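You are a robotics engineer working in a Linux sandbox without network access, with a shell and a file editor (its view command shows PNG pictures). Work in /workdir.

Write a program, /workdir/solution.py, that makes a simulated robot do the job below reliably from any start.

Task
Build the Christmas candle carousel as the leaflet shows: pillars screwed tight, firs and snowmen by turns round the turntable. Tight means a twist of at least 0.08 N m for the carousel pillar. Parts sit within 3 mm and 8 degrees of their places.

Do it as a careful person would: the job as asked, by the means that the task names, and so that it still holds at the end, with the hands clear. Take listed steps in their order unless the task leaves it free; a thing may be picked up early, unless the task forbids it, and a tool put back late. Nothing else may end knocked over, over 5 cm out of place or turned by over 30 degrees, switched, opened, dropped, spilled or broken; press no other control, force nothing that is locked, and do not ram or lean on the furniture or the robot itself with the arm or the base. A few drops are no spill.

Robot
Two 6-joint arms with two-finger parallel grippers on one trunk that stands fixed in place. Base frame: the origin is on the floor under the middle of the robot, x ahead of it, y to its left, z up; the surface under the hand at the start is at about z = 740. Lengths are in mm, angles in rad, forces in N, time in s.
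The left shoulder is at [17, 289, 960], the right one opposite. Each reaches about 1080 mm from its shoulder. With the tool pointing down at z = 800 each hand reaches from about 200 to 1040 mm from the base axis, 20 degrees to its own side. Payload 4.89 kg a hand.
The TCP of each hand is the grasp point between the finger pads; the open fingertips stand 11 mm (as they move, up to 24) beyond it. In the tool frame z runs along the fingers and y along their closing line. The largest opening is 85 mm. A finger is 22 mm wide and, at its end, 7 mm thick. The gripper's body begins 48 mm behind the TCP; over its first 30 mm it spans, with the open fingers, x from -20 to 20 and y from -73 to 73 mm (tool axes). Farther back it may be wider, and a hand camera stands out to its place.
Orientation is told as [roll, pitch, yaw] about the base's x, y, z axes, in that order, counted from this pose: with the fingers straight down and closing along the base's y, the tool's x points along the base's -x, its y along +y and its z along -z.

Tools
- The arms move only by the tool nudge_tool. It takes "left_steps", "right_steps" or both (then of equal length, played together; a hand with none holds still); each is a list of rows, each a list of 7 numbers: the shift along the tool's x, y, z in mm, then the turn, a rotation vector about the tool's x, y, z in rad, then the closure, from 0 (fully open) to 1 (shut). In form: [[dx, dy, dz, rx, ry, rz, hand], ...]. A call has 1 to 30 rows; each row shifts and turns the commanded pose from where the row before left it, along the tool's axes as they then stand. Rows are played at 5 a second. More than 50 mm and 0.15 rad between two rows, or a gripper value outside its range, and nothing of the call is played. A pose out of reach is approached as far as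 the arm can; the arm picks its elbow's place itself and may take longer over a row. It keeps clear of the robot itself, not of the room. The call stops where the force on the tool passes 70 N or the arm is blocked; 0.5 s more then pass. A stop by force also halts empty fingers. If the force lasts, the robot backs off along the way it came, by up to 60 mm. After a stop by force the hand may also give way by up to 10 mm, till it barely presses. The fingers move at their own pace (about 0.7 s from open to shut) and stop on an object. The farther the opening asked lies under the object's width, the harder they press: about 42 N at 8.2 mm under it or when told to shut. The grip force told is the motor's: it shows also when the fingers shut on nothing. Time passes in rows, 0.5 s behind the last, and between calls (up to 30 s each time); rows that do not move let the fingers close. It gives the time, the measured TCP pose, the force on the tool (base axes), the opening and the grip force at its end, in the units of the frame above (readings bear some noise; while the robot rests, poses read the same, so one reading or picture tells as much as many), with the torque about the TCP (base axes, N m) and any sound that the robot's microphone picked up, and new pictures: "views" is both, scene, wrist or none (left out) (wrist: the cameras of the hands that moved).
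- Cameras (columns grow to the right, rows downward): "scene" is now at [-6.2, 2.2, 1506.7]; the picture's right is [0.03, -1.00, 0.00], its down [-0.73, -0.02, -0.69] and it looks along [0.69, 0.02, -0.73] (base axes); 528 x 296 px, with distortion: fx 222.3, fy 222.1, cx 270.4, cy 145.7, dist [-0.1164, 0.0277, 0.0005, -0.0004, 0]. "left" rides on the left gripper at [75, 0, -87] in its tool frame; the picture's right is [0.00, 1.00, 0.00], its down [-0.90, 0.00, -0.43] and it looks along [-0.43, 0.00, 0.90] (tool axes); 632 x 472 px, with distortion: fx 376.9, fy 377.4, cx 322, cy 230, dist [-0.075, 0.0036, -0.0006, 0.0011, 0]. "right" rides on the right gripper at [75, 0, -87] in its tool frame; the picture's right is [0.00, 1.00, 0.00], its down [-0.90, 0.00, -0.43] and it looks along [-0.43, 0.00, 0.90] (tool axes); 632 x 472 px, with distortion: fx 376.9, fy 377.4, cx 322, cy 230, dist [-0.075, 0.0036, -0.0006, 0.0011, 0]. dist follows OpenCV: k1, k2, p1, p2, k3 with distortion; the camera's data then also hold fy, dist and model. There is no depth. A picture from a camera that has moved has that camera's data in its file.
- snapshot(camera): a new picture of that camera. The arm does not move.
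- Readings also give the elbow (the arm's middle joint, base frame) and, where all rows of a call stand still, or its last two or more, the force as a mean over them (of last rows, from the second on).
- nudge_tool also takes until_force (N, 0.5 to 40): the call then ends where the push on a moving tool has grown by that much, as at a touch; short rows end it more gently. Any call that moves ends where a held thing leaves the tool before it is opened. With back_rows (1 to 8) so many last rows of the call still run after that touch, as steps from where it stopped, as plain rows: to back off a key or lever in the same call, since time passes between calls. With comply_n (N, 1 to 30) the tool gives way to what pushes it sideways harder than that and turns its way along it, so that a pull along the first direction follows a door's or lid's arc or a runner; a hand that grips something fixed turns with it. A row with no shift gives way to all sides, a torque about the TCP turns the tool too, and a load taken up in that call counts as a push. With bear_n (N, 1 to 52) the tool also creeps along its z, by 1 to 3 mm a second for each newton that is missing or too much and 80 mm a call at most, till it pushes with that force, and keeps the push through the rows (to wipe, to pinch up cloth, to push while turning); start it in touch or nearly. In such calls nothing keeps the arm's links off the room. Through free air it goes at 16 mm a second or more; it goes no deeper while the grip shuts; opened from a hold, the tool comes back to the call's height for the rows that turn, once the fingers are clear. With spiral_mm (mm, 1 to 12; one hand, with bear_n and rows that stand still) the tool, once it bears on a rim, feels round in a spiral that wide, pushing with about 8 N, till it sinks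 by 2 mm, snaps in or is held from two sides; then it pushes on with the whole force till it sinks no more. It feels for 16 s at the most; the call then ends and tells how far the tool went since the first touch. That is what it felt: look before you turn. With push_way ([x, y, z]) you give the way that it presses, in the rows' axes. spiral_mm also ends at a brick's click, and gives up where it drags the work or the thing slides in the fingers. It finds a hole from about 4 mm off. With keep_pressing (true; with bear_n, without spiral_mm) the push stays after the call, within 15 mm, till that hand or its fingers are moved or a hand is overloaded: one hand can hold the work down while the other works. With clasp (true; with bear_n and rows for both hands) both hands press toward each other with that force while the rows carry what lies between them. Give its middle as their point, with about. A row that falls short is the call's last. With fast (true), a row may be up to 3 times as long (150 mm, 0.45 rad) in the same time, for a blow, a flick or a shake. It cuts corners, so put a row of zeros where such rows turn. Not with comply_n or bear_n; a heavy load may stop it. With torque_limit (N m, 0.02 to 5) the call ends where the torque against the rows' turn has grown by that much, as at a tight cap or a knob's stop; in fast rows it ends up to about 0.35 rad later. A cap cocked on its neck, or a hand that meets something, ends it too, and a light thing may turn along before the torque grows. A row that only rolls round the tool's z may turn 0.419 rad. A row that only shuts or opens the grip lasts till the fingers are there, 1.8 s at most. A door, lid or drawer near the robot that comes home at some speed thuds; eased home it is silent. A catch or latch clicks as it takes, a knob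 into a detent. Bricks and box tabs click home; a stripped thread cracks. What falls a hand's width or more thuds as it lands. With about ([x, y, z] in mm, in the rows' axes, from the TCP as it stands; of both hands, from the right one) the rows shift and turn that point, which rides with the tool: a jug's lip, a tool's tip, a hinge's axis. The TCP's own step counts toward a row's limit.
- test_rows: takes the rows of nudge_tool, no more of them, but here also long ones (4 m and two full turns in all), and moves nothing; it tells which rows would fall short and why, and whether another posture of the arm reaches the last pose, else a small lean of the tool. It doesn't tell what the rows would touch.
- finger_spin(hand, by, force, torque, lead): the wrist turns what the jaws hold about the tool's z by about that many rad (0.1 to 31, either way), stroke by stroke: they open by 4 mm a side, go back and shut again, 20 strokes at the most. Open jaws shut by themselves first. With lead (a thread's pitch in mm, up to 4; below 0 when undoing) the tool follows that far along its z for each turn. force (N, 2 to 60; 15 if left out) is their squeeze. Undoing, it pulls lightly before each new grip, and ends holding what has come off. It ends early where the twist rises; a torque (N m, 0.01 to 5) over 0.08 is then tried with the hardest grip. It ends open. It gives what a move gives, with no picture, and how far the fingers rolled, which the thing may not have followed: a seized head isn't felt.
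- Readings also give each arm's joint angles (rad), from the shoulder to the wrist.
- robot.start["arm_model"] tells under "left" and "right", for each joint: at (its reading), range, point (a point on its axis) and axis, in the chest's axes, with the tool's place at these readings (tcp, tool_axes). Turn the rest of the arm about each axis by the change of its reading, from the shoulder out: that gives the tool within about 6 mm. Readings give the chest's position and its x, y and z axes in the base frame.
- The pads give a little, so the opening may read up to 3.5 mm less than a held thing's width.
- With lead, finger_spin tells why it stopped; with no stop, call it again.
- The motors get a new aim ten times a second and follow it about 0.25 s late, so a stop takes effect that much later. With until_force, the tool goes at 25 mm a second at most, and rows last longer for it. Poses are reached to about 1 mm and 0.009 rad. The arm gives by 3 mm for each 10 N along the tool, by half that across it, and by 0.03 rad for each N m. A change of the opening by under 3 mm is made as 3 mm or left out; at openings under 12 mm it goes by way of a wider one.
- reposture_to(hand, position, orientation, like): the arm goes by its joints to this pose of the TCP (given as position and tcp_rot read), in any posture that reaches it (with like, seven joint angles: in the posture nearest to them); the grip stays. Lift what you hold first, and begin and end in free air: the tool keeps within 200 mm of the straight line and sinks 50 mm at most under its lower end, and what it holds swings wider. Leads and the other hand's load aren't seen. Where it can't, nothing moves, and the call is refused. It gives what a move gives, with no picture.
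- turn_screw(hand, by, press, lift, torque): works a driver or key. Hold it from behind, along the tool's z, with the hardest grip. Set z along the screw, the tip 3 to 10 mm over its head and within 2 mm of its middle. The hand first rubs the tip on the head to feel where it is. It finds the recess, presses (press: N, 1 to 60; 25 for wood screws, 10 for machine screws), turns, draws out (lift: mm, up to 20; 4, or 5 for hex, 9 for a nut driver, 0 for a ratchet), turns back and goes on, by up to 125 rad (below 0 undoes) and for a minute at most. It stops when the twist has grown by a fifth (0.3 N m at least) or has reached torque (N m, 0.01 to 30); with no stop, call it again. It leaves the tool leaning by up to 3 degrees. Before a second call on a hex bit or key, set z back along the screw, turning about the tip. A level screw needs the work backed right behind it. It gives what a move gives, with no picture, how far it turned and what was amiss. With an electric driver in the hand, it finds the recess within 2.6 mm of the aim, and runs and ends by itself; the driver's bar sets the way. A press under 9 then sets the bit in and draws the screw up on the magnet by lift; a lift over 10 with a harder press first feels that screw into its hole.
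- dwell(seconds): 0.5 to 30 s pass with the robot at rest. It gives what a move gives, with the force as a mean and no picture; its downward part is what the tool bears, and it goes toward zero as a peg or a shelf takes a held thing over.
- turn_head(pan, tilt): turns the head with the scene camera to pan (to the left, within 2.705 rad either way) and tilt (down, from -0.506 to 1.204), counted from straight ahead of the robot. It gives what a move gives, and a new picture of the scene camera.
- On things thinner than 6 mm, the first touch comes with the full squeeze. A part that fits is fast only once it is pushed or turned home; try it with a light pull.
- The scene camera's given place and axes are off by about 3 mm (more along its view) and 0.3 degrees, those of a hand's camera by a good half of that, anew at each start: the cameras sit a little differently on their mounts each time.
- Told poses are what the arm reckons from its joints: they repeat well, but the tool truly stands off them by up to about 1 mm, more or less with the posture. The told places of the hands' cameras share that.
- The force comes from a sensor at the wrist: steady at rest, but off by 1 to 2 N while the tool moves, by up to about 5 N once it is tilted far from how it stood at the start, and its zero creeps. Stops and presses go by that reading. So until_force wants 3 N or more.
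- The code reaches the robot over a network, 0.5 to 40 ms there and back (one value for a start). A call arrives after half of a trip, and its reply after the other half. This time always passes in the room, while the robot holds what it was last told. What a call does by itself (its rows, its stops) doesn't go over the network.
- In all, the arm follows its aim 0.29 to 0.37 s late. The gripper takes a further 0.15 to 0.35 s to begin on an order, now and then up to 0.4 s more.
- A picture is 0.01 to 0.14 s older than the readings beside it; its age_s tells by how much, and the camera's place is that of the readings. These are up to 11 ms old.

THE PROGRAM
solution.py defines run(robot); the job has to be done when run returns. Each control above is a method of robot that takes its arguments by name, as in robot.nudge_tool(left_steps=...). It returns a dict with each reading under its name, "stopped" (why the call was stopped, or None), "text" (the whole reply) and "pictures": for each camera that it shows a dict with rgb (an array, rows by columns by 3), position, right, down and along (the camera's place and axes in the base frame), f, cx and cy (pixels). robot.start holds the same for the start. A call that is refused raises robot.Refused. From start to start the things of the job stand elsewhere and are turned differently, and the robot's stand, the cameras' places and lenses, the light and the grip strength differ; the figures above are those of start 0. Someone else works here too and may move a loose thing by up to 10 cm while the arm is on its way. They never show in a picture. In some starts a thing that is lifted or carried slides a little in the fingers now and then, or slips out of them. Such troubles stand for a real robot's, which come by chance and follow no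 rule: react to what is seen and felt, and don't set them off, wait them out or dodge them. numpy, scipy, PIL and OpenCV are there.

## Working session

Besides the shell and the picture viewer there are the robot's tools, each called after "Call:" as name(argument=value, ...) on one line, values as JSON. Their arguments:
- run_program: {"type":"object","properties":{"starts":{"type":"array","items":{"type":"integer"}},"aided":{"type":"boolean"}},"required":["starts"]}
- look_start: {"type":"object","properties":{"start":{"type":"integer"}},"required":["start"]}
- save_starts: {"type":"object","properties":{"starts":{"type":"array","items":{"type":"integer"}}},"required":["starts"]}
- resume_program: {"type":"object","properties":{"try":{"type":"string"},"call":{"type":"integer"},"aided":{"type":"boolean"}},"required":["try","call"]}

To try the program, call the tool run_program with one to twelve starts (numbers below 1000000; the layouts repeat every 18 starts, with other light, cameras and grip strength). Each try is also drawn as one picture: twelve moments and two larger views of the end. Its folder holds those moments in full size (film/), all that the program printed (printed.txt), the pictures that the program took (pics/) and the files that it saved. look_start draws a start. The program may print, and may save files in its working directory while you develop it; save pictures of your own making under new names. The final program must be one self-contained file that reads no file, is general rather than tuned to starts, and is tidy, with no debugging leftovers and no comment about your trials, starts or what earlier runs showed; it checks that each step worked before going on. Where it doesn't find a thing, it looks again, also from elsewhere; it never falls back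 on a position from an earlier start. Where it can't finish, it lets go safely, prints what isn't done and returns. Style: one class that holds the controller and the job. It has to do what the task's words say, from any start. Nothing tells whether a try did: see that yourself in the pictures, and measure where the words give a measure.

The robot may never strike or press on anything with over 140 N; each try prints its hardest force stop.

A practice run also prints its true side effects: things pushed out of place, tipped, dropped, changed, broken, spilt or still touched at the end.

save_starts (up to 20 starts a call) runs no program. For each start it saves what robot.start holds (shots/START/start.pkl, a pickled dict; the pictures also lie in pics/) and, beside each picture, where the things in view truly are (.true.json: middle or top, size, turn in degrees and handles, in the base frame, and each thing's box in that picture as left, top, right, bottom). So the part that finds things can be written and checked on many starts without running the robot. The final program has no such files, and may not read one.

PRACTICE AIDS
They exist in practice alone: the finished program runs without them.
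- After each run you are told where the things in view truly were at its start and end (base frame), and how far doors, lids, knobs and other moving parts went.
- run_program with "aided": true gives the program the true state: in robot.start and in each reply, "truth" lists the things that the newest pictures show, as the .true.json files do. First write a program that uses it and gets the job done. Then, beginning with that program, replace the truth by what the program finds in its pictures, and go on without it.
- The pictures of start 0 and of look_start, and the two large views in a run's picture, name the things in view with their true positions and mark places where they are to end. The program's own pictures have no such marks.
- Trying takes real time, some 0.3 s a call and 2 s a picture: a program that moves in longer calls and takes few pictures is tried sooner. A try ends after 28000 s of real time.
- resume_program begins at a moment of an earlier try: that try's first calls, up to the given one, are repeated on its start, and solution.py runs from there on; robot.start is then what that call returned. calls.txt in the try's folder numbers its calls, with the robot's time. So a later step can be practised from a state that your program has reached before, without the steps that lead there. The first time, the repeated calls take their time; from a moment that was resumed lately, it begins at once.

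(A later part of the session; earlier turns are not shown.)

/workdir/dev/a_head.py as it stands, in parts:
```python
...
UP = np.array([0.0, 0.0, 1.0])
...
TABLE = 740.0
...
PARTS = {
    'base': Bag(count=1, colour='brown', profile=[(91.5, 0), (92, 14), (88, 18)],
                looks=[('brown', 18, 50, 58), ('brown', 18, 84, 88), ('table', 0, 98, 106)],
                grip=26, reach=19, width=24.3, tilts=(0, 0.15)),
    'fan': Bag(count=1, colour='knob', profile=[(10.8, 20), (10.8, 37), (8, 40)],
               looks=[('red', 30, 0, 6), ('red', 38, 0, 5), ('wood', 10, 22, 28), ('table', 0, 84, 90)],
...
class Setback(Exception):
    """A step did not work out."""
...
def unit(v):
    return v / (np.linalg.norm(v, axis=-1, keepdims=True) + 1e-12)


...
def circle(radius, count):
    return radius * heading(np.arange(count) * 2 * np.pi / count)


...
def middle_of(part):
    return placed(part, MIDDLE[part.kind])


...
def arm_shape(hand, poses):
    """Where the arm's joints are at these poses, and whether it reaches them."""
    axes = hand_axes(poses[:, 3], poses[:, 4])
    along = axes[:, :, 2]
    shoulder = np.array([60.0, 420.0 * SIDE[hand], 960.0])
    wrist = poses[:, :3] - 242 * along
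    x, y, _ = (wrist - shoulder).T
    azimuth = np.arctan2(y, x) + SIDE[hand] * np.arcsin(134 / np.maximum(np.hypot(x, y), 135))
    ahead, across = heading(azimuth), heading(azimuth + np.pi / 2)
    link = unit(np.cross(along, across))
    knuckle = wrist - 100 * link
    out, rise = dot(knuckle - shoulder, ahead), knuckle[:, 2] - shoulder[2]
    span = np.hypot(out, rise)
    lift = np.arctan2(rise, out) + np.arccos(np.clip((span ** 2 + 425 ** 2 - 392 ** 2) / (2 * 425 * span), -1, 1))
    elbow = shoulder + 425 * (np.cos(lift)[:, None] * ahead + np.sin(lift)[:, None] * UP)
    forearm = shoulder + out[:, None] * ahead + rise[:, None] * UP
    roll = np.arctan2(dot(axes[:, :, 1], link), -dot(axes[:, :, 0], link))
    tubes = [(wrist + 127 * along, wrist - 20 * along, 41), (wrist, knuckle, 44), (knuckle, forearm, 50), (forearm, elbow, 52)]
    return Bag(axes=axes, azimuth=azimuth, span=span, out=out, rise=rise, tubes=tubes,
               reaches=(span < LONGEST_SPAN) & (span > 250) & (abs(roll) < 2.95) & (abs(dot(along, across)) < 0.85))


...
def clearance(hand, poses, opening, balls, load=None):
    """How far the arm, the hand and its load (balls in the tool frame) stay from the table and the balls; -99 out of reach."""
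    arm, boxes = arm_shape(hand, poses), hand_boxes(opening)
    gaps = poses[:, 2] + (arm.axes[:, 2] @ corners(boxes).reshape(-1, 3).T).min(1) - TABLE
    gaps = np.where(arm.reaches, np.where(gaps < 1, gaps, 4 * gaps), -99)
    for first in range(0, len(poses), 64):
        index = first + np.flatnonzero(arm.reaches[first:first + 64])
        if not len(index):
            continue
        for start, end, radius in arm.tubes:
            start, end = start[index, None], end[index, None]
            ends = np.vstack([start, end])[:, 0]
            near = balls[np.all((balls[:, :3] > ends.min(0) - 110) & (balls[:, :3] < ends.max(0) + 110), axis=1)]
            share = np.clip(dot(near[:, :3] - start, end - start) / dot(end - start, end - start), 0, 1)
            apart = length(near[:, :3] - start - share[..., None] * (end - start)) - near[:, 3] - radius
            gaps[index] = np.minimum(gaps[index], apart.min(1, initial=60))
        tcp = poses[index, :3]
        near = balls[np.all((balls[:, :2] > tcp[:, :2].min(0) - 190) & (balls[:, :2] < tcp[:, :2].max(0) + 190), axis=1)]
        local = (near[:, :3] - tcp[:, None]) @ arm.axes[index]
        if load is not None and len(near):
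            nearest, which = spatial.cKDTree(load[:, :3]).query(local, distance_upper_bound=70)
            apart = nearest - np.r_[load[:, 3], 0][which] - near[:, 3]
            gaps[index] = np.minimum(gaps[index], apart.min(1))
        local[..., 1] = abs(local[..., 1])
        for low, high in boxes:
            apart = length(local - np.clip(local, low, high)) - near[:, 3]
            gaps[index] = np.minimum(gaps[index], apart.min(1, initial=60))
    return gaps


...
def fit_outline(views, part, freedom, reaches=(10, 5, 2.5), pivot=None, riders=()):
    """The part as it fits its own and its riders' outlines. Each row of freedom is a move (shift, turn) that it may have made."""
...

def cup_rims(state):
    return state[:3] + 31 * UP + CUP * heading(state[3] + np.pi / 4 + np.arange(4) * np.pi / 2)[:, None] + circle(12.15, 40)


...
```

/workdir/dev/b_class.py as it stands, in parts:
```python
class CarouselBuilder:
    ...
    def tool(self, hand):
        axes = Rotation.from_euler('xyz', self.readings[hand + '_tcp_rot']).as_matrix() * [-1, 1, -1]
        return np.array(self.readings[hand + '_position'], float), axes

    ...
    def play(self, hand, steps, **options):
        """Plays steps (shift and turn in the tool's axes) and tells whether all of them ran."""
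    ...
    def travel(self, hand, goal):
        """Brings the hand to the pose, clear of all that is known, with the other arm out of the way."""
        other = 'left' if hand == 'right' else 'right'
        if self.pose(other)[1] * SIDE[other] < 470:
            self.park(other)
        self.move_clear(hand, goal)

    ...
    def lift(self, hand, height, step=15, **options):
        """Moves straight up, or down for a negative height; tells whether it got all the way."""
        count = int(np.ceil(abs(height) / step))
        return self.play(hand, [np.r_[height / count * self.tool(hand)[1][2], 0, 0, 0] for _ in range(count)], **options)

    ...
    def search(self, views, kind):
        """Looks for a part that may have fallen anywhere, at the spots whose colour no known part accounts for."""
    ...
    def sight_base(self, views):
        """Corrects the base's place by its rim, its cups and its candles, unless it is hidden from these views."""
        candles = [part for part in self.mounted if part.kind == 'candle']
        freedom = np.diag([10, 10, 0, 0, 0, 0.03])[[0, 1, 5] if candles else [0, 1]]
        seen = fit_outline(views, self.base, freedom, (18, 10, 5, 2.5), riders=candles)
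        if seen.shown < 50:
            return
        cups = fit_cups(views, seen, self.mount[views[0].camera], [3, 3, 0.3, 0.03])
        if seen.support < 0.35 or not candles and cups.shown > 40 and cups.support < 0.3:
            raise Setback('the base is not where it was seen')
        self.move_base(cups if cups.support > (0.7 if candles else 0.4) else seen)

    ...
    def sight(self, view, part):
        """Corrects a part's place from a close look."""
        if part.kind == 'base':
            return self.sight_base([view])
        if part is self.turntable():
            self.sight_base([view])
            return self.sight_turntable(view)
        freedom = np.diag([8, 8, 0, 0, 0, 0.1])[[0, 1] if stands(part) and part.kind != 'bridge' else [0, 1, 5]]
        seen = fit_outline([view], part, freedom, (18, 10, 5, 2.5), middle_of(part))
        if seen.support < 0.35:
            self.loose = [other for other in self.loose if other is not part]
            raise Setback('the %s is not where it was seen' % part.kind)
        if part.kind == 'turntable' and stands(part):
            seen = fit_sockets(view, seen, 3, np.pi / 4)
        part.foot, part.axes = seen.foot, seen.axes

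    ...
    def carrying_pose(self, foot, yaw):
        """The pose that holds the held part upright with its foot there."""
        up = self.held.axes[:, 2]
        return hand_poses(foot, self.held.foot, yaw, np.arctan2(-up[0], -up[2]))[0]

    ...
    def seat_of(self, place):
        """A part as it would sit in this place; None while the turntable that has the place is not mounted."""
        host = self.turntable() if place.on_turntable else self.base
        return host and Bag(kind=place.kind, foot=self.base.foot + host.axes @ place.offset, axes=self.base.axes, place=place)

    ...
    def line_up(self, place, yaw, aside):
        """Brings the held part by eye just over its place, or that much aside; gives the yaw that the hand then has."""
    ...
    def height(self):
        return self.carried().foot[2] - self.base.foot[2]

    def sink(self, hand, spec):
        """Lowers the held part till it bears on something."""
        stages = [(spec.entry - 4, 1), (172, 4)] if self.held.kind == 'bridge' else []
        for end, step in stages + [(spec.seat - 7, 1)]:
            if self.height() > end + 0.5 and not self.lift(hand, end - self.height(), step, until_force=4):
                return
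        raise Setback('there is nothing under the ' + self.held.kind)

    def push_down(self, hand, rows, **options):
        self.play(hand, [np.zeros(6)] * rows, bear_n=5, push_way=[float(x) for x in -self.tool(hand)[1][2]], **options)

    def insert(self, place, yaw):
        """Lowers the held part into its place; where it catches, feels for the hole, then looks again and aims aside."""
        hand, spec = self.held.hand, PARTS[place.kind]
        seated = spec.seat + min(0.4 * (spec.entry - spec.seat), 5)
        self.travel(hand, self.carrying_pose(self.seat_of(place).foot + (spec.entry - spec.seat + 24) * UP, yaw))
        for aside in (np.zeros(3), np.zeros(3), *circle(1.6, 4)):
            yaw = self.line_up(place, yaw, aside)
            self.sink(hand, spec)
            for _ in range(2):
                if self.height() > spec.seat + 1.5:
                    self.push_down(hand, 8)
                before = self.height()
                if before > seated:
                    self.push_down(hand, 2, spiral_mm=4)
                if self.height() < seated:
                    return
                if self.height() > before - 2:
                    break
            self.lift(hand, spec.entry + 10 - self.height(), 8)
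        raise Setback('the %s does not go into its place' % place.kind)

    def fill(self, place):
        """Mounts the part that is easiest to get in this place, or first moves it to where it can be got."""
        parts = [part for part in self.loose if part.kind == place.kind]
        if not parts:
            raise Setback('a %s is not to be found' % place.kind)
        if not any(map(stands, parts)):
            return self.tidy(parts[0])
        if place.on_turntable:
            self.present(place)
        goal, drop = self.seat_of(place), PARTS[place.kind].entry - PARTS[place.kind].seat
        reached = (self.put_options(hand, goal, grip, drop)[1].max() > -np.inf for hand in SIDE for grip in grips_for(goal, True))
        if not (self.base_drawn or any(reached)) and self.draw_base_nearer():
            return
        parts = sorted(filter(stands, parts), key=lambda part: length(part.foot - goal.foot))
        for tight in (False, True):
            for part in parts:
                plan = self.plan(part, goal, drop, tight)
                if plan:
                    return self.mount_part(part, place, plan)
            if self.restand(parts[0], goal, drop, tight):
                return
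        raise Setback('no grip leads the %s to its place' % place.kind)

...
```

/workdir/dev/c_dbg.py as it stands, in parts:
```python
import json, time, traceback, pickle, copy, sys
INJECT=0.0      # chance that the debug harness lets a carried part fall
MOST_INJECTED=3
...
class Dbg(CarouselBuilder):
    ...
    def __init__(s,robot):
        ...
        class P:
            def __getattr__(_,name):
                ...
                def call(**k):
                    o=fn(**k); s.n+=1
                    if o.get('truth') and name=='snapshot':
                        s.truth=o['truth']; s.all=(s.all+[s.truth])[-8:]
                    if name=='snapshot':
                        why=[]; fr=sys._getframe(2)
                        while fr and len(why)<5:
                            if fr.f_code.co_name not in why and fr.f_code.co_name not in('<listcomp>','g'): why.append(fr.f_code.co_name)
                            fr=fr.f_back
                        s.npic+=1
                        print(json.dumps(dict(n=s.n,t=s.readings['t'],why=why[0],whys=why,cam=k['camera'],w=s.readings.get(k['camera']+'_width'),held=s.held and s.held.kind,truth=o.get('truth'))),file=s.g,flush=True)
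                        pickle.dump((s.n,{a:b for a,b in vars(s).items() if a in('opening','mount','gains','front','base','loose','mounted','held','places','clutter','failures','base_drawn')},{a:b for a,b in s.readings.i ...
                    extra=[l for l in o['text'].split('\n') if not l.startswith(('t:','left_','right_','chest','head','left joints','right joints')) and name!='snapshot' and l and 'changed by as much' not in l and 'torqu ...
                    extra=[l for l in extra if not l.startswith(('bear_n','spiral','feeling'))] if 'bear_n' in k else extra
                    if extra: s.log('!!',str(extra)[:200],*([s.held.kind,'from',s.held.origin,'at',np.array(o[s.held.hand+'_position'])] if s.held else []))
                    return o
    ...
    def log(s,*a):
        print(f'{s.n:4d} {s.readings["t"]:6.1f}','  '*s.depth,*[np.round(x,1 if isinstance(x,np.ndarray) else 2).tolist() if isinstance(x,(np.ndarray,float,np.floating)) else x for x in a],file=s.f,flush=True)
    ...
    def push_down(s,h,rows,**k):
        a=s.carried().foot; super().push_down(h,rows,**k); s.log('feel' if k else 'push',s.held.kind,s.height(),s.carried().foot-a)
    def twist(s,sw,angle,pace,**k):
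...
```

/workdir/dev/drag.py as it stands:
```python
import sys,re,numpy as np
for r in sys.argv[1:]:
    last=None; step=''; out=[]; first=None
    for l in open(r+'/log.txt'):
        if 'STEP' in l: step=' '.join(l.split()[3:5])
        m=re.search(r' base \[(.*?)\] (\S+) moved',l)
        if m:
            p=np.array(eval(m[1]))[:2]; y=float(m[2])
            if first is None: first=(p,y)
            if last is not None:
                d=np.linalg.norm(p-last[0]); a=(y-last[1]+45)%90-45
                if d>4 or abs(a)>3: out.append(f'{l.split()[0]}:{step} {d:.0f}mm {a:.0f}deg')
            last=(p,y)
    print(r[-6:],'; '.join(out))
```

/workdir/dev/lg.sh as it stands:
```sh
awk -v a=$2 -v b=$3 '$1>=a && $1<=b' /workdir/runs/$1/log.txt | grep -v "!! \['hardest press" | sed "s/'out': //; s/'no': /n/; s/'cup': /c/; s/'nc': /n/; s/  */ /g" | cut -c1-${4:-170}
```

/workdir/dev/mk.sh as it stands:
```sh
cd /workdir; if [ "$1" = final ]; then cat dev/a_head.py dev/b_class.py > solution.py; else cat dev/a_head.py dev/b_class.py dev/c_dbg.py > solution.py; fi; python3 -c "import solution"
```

```bash
cd /workdir; cat > dev/tw.py <<'E'
import sys,re,numpy as np
for r in sys.argv[1:]:
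    out=[]; on=False; yaw=None
    for l in open(r+'/log.txt'):
        w=l.split()
        if 'STEP' in l:
            if on: out.append(f'[tilt {tilt} turned {tot:.2f} last {a}/{b} net {" ".join(f"{q-p:.2f}" for p,q in zip(T[::2],T[1::2]))} dyaw {(y-y0+45)%90-45:.0f}]')
            on='screw_tight' in l; tot=0; T=[]; y0=y if on else 0; a=b=0
        m=re.search(r' base \[(.*?)\] (\S+) moved',l)
        if m: y=float(m[2])
        if on and w[2]=='sweep': tilt=w[4]
        if on and w[2]=='twist': tot+=float(w[4]); a,b=w[4],w[3]
        if on and w[2]=='torque': T.append(float(w[3]))
    print(r[-2:],*out)
E
python3 dev/tw.py runs/017_start* runs/018_start*
```

```text
44 [tilt 0.45 turned 25.09 last 0.37/0.76 net -0.04 0.14 dyaw 2] [tilt 0 turned 25.27 last 0.93/1.15 net 0.12 dyaw -2]
45 [tilt 0 turned 25.21 last 0.87/1.14 net 0.15 dyaw -3] [tilt 0 turned 25.17 last 0.84/1.15 net 0.13 dyaw -1]
46 [tilt 0.15 turned 25.21 last 0.88/1.15 net 0.12 dyaw -2] [tilt 0 turned 25.17 last 0.84/1.15 net 0.15 dyaw 0]
47 [tilt 0.3 turned 25.26 last 0.93/1.15 net 0.14 dyaw -4] [tilt 0 turned 25.21 last 0.87/1.14 net 0.15 dyaw 0]
48 [tilt 0 turned 25.26 last 0.93/1.15 net 0.11 dyaw 21] [tilt 0 turned 25.19 last 0.86/1.15 net 0.16 dyaw -0]
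49 [tilt 0.3 turned 25.28 last 0.32/0.52 net 0.09 0.14 dyaw -4] [tilt 0 turned 25.21 last 0.87/1.15 net 0.13 dyaw -2]
50 [tilt 0 turned 25.16 last 0.83/1.15 net 0.15 dyaw -0] [tilt 0 turned 25.23 last 0.04/0.5 net 0.10 0.15 dyaw -2]
51 [tilt 0.45 turned 25.18 last 0.01/0.5 net -0.04 0.16 dyaw -3] [tilt 0 turned 25.03 last 0.71/1.15 net 0.15 dyaw -1]
52 [tilt 0.3 turned 25.13 last 0.01/0.5 net 0.09 0.13 dyaw -0]
53 [tilt 0 turned 25.17 last 0.01/0.5 net 0.06 0.12 dyaw -1] [tilt 0.3 turned 25.10 last 0.8/1.17 net 0.11 dyaw 3]
56 [tilt 0 turned 25.20 last 0.87/1.15 net 0.12 dyaw 0] [tilt 0 turned 25.15 last 0.81/1.14 net 0.14 dyaw -3]
57 [tilt 0 turned 25.13 last 0.03/0.5 net 0.00 0.13 dyaw 0] [tilt 0 turned 25.15 last 0.83/1.15 net 0.14 dyaw -4]
54 [tilt 0 turned 25.18 last 0.85/1.15 net 0.11 dyaw -1] [tilt 0 turned 25.20 last 0.87/1.15 net 0.14 dyaw -1]
55 [tilt 0 turned 25.30 last 0.96/1.15 net 0.15 dyaw -1] [tilt 0 turned 25.20 last 0.87/1.15 net 0.11 dyaw -2]
58 [tilt 0 turned 25.13 last 0.8/1.15 net 0.13 dyaw -0] [tilt 0 turned 25.29 last 0.96/1.15 net 0.14 dyaw -2]
59 [tilt 0 turned 25.16 last 0.84/1.15 net 0.15 dyaw -4] [tilt 0 turned 25.15 last 0.01/0.5 net 0.06 0.15 dyaw -0]
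60 [tilt 0 turned 25.14 last 0.82/1.15 net 0.15 dyaw -1] [tilt 0 turned 25.22 last 0.88/1.15 net 0.15 dyaw -2]
62 [tilt 0.6 turned 25.16 last 0.84/1.15 net 0.14 dyaw -0] [tilt 0 turned 25.14 last 0.81/1.15 net 0.13 dyaw 0]
66 [tilt 0 turned 25.06 last 0.71/1.14 net 0.13 dyaw -0] [tilt 0 turned 25.16 last 0.83/1.15 net 0.12 dyaw -0]
67 [tilt 0.3 turned 25.25 last 0.27/0.5 net -0.08 0.13 dyaw -3] [tilt 0 turned 25.17 last 0.83/1.16 net 0.14 dyaw -0]
69 [tilt 0.45 turned 25.07 last 0.73/0.83 net 0.12 dyaw -3] [tilt 0 turned 25.26 last 0.92/1.14 net 0.14 dyaw 0]
70 [tilt 0.3 turned 25.18 last 0.87/1.17 net 0.15 dyaw -1] [tilt 0 turned 25.36 last 1.04/1.15 net 0.14 dyaw -14]
71 [tilt 0 turned 25.14 last 0.81/1.15 net 0.11 dyaw -0] [tilt 0.3 turned 25.15 last 0.83/1.16 net 0.13 dyaw 0]
74 [tilt 0 turned 25.16 last 0.81/1.15 net 0.13 dyaw -1] [tilt 0 turned 25.16 last 0.82/1.15 net 0.15 dyaw -1]
```

```bash
cd /workdir; python3 dev/drag.py runs/017_start*; sh dev/lg.sh 017_start48 30 100 150 | grep -v "settle\|plan\|twist" | head -24
```

```text
tart44 137:screw_tight pillar 5mm 2deg; 490:fill finial 13mm -7deg
tart45 87:screw_tight pillar 3mm -3deg
tart46 504:fill finial 14mm 6deg
tart47 118:screw_tight pillar 2mm -4deg; 495:fill finial 10mm 0deg
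tart48 472:fill finial 9mm -3deg
tart49 121:screw_tight pillar 5mm -4deg
tart50 
tart51 129:screw_tight pillar 4mm -3deg
tart52 
tart53 
tart56 175:screw_tight pillar 6mm -3deg
tart57 149:screw_tight pillar 5mm -4deg; 366:fill candle 8mm -0deg
 33 69.8 calib left [-2.1, -0.8, -1.5] [0.6, -1.6, 0.4] [767.6, -31.6, 739.7] {c0.99, n480}
 33 69.8 stock 14 True 1322 lacking []
 33 69.8 STEP fill pillar
 36 84.1 sight pillar [809.5, 104.6, 740.0] moved [2.0, 2.1, 0.0] {0.88, n166} true d[0.5, -0.6, -0.5] z740.0 tilt0 yaw-114.0
 41 91.5 held pillar d [0.1, 0.3, -0.1] w 23.2 {0.86, n194} true d[0.4, -0.9, 0.0] z779.0 tilt0 yaw-114.0
 42 95.1 INJECT pillar [773.5, -97.5, 815.2]
 45 98.9 SETBACK the pillar slipped out
 45 98.9 STEP free_hands 
 45 98.9 STEP survey 
 63 125.9 stock 8 True 1318 lacking ['pillar']
 63 125.9 search pillar [([866, 178, 814], 0)]
 69 145.0 identify pillar [773.1, -97.9, 833.7] True mid [774.4, -97.8, 836.9] lean 0.0 bearing 0.0 sup 0.93 true d[0.6, -0.2, 0.5] z762.0 tilt0 yaw-1
 69 145.0 STEP tidy pillar
 69 145.0 STEP screw_tight pillar
 69 145.0 sweep right 0 -2.45 2.95
 72 152.5 sight pillar [774.1, -98.2, 762.0] moved [1.2, -0.1, 0.0] {0.68, n138} true d[0.9, 0.2, 0.5] z762.0 tilt0 yaw-141.0
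 100 212.9 torque -0.09
```

```bash
cd /workdir; python3 - <<'E'
import re
a=open('dev/a_head.py').read(); b=open('dev/b_class.py').read(); c=open('dev/c_dbg.py').read()
def rep(s,x,y):
    assert s.count(x)==1,(s.count(x),x); return s.replace(x,y)
a=rep(a,"""    tubes = [(wrist + 127 * along, wrist - 20 * along, 41), (wrist, knuckle, 44), (knuckle, forearm, 50), (forearm, elbow, 52)]
""","""    tubes = [(wrist + 127 * along, wrist - 28 * along, 41), (wrist, knuckle - 28 * link, 46),
             (knuckle, forearm + 28 * unit(forearm - knuckle), 50), (forearm, elbow, 52)]
""")
a=rep(a,"""    gaps = np.where(arm.reaches, np.where(gaps < 1, gaps, 4 * gaps), -99)
""","""    lowest = np.min([np.minimum(start[:, 2], end[:, 2]) - radius for start, end, radius in arm.tubes], axis=0)
    gaps = np.where(arm.reaches & (lowest > TABLE + 12), np.where(gaps < 1, gaps, 4 * gaps), -99)
""")
a=rep(a,"""def cup_rims(state):""","""def fit_near_or_far(views, part, freedom, **options):
    \"\"\"The better of two fits: one for a part that is about where it should be, one for a part that is not.\"\"\"
    fits = [fit_outline(views, part, freedom, reaches, **options) for reaches in ((8, 5, 2.5), (18, 10, 5, 2.5))]
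    return max(fits, key=lambda fit: fit.support)


def cup_rims(state):""")
b=rep(b,"seen = fit_outline(views, self.base, freedom, (18, 10, 5, 2.5), riders=candles)","seen = fit_near_or_far(views, self.base, freedom, riders=candles)")
b=rep(b,"seen = fit_outline([view], part, freedom, (18, 10, 5, 2.5), middle_of(part))","seen = fit_near_or_far([view], part, freedom, pivot=middle_of(part))")
i=b.index("    def push_down("); j=b.index("    def fill(")
b=b[:i]+'''    def push_down(self, hand, rows, **options):
        self.play(hand, [np.zeros(6)] * rows, push_way=[float(x) for x in -self.tool(hand)[1][2]], **options)

    def push_home(self, hand, spec):
        """Pushes the held part down while it sinks, feeling for the hole where it catches; tells whether it is seated."""
        seated = spec.seat + min(0.4 * (spec.entry - spec.seat), 5)
        if self.height() > spec.seat + 1.5:
            self.push_down(hand, 8, bear_n=5)
        for _ in range(5):
            before = self.height()
            if before > seated:
                self.push_down(hand, 12, bear_n=8)
            if self.height() > max(before - 1.5, seated):
                self.push_down(hand, 2, bear_n=6, spiral_mm=4)
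            if self.height() > before - 1.5:
                break
        return self.height() < seated

    def insert(self, place, yaw):
        """Lowers the held part into its place; if it does not go in, looks again and then aims a little aside."""
        hand, spec = self.held.hand, PARTS[place.kind]
        self.travel(hand, self.carrying_pose(self.seat_of(place).foot + (spec.entry - spec.seat + 24) * UP, yaw))
        for aside in (np.zeros(3), np.zeros(3), *circle(1.6, 4)):
            yaw = self.line_up(place, yaw, aside)
            self.sink(hand, spec)
            if self.push_home(hand, spec):
                return
            self.lift(hand, spec.entry + 10 - self.height(), 8)
        raise Setback('the %s does not go into its place' % place.kind)

'''+b[j:]
c=rep(c,"s.log('feel' if k else 'push'","s.log('feel' if 'spiral_mm' in k else 'push'")
c=rep(c,"and 'torque grew' not in l]","and 'torque grew' not in l and not l.startswith(('hardest press','stops so far'))]")
c=rep(c,"str(extra)[:200]","str(extra)[:260]")
open('dev/a_head.py','w').write(a); open('dev/b_class.py','w').write(b); open('dev/c_dbg.py','w').write(c)
E
sh dev/mk.sh; cat dev/plantest.py | head -60; cat dev/stest.py | head -40
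```

```text
exec(open('/workdir/dev/off.py').read())
import pickle
for s in map(int,sys.argv[1:]):
    d=f'/workdir/runs/011_start{s}/'; J=json.load(open(d+'log.json')); fs=[f for f in sorted(glob.glob(d+'pics/*.png')) if '000_' not in f]
    b=stub(); g=table_grid((250,-200),(900,200)); b.front=g[np.flatnonzero(bare_table([load(fs[-1])],g).mean(1)>.5)[0],0,0]
    t0=time.time(); miss=b.take_stock([load(f) for f in fs[:-1]]); T=[thing_of(t) for t in J['truth']]
    print('==',s,b.front,miss,'err',max(min(length((p.foot-t.foot)[:2]) for t in T if t.kind==p.kind) for p in b.loose+[b.base]).round(1),np.degrees(wrap(yaw_of(b.base)-yaw_of(T[0]),np.pi)).round(1),len(b.clutter),len(b.room),round(time.time()-t0,1))
    base=b.base; out=[]
    def mount(kind,place):
        goal=b.seat_of(kind,place); sp=PARTS[kind]; drop=sp.entry-sp.seat; t0=time.time()
        for part in sorted((p for p in b.loose if p.kind==kind),key=lambda p:length(p.foot-goal.foot)):
            pl=b.plan(part,goal,drop)
            if pl: break
        b.loose=[p for p in b.loose if p is not part]; r=''
        if pl:
            A=hand_axes(pl.take[3],pl.take[4]); held=Bag(kind=kind,foot=(part.foot-pl.take[:3])@A,axes=A.T@part.axes)
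            st=b.route(pl.hand,within_reach(pl.hand,raised(pl.take,35))[0],within_reach(pl.hand,raised(pl.put,drop+20))[0],sp.width,balls_of(held)); r='NOROUTE' if st is None else f'h{st[1][2]-pl.take[2]:.0f}'+'v'*(len(st)-4)
        out.append(f"{kind[:4]}:"+(f"{pl.hand[0]}{pl.tilt},{pl.worth:.0f},{r}" if pl else 'NONE')+f"({time.time()-t0:.0f}s)")
        goal.place=place; b.mounted.append(goal); return goal
    studs=sorted((STUD*heading(a) for a in (0.,np.pi)),key=lambda o:-placed(base,o)[0])
    for st in studs:
        p=mount('pillar',b.place_on(base,st,'pillar')); w=b.plan_sweep(p,5.4); out.append(f'[{w.hand[0]}{w.tilt},{w.high-w.low:.1f}]'); p.foot[2]-=4
    tt=mount('turntable',b.place_on(base,np.zeros(3),'turntable')); side=b.loading_side(tt); w=b.plan_sweep(tt,1.62); out.append(f'[{w.hand[0]}{w.tilt},{w.high-w.low:.1f}] side{np.degrees(wrap(side)):.0f}')
    for n,k in enumerate(('snowman','fir')*2):
        tt.axes=turn((side-n*np.pi/2)*UP)
        for p in b.mounted: p.foot=placed(p.place.host,p.place.offset)
        mount(k,b.place_on(tt,SOCKET*heading(n*np.pi/2),k))
    for c in sorted(circle(CUP,8)[1::2],key=lambda o:-placed(base,o)[0]): mount('candle',b.place_on(base,c,'candle'))
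    mount('bridge',b.place_on(base,np.zeros(3),'bridge'))
    for st in studs: mount('finial',b.place_on(base,st,'finial'))
    mount('fan',b.place_on(base,np.zeros(3),'fan')); print(' '.join(out),flush=True)
# offline replay of search / identify: stest.py run
exec(open('/workdir/dev/off.py').read())
def replay(run,only=None,first=3):
    S=states(run); P=shots(run); ns=list(P); table,room=pickle.load(open('/workdir/runs/'+run+'/room.pkl','rb'))
    import re
    L=open('/workdir/runs/'+run+'/log.txt').read().split('\n'); cnt={}
    for l in L:
        m=re.match(r' *(\d+) +\S+ +(search|identify) (\w+) (\[.*?\])',l)
        if not m: continue
        n=int(m[1]); kind=m[3]
        if only and kind not in only: continue
        cnt[m[2],kind]=cnt.get((m[2],kind),0)+1
        if cnt[m[2],kind]>first: continue
        if m[2]=='identify':
            k=[q for q in ns if q<=n][-3:]; spot=np.array(eval(m[4])); b=at(run,k[-1],S,P)[0]; V=[at(run,q,S,P)[1] for q in k]
            t=time.time(); g=guess_pose(V,kind,b.parts(),table,spot); p=fit_freely(V,g)
            T=[t for q in k for t in P[q]['truth'] if kind in t['name']]; tr=min(T,key=lambda t:length(np.array(t['centre'])-spot)) if T else None
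            print(run,n,'identify',kind,spot,'->',middle_of(p),'lean %.0f sup %.2f'%(np.degrees(lean_of(p)),p.support),tr and (tr['centre'],tr['tilt']),'%.1fs'%(time.time()-t))
        else:
            k=[q for q in ns if q<=n and P[q]['whys'][1:2]==['overview'] or q<=n and 'overview' in P[q]['whys']][-8:]
            nxt=[q for q in ns if q>n][0]; b=at(run,nxt,S,P)[0]; b.table=table; V=[at(run,q,S,P)[1] for q in k]
            out=[]; b.identify=lambda kind,spot: out.append(spot.round().tolist())
            t=time.time(); b.search(V,kind)
            T={tuple(t['centre']):t['tilt'] for q in k for t in P[q]['truth'] if kind in t['name']}
            print(run,n,'search',kind,out,T,'%.1fs'%(time.time()-t))
if __name__=='__main__':
    for a in sys.argv[1:]:
        r,_,o=a.partition(':'); replay(r,o.split(',') if o else None,1)
```

```bash
cd /workdir; sed -i 's/^INJECT=0.0 /INJECT=0.1 /' dev/c_dbg.py; sh dev/mk.sh; grep -n "^INJECT" solution.py
```

```text
1616:INJECT=0.1      # chance that the debug harness lets a carried part fall
```

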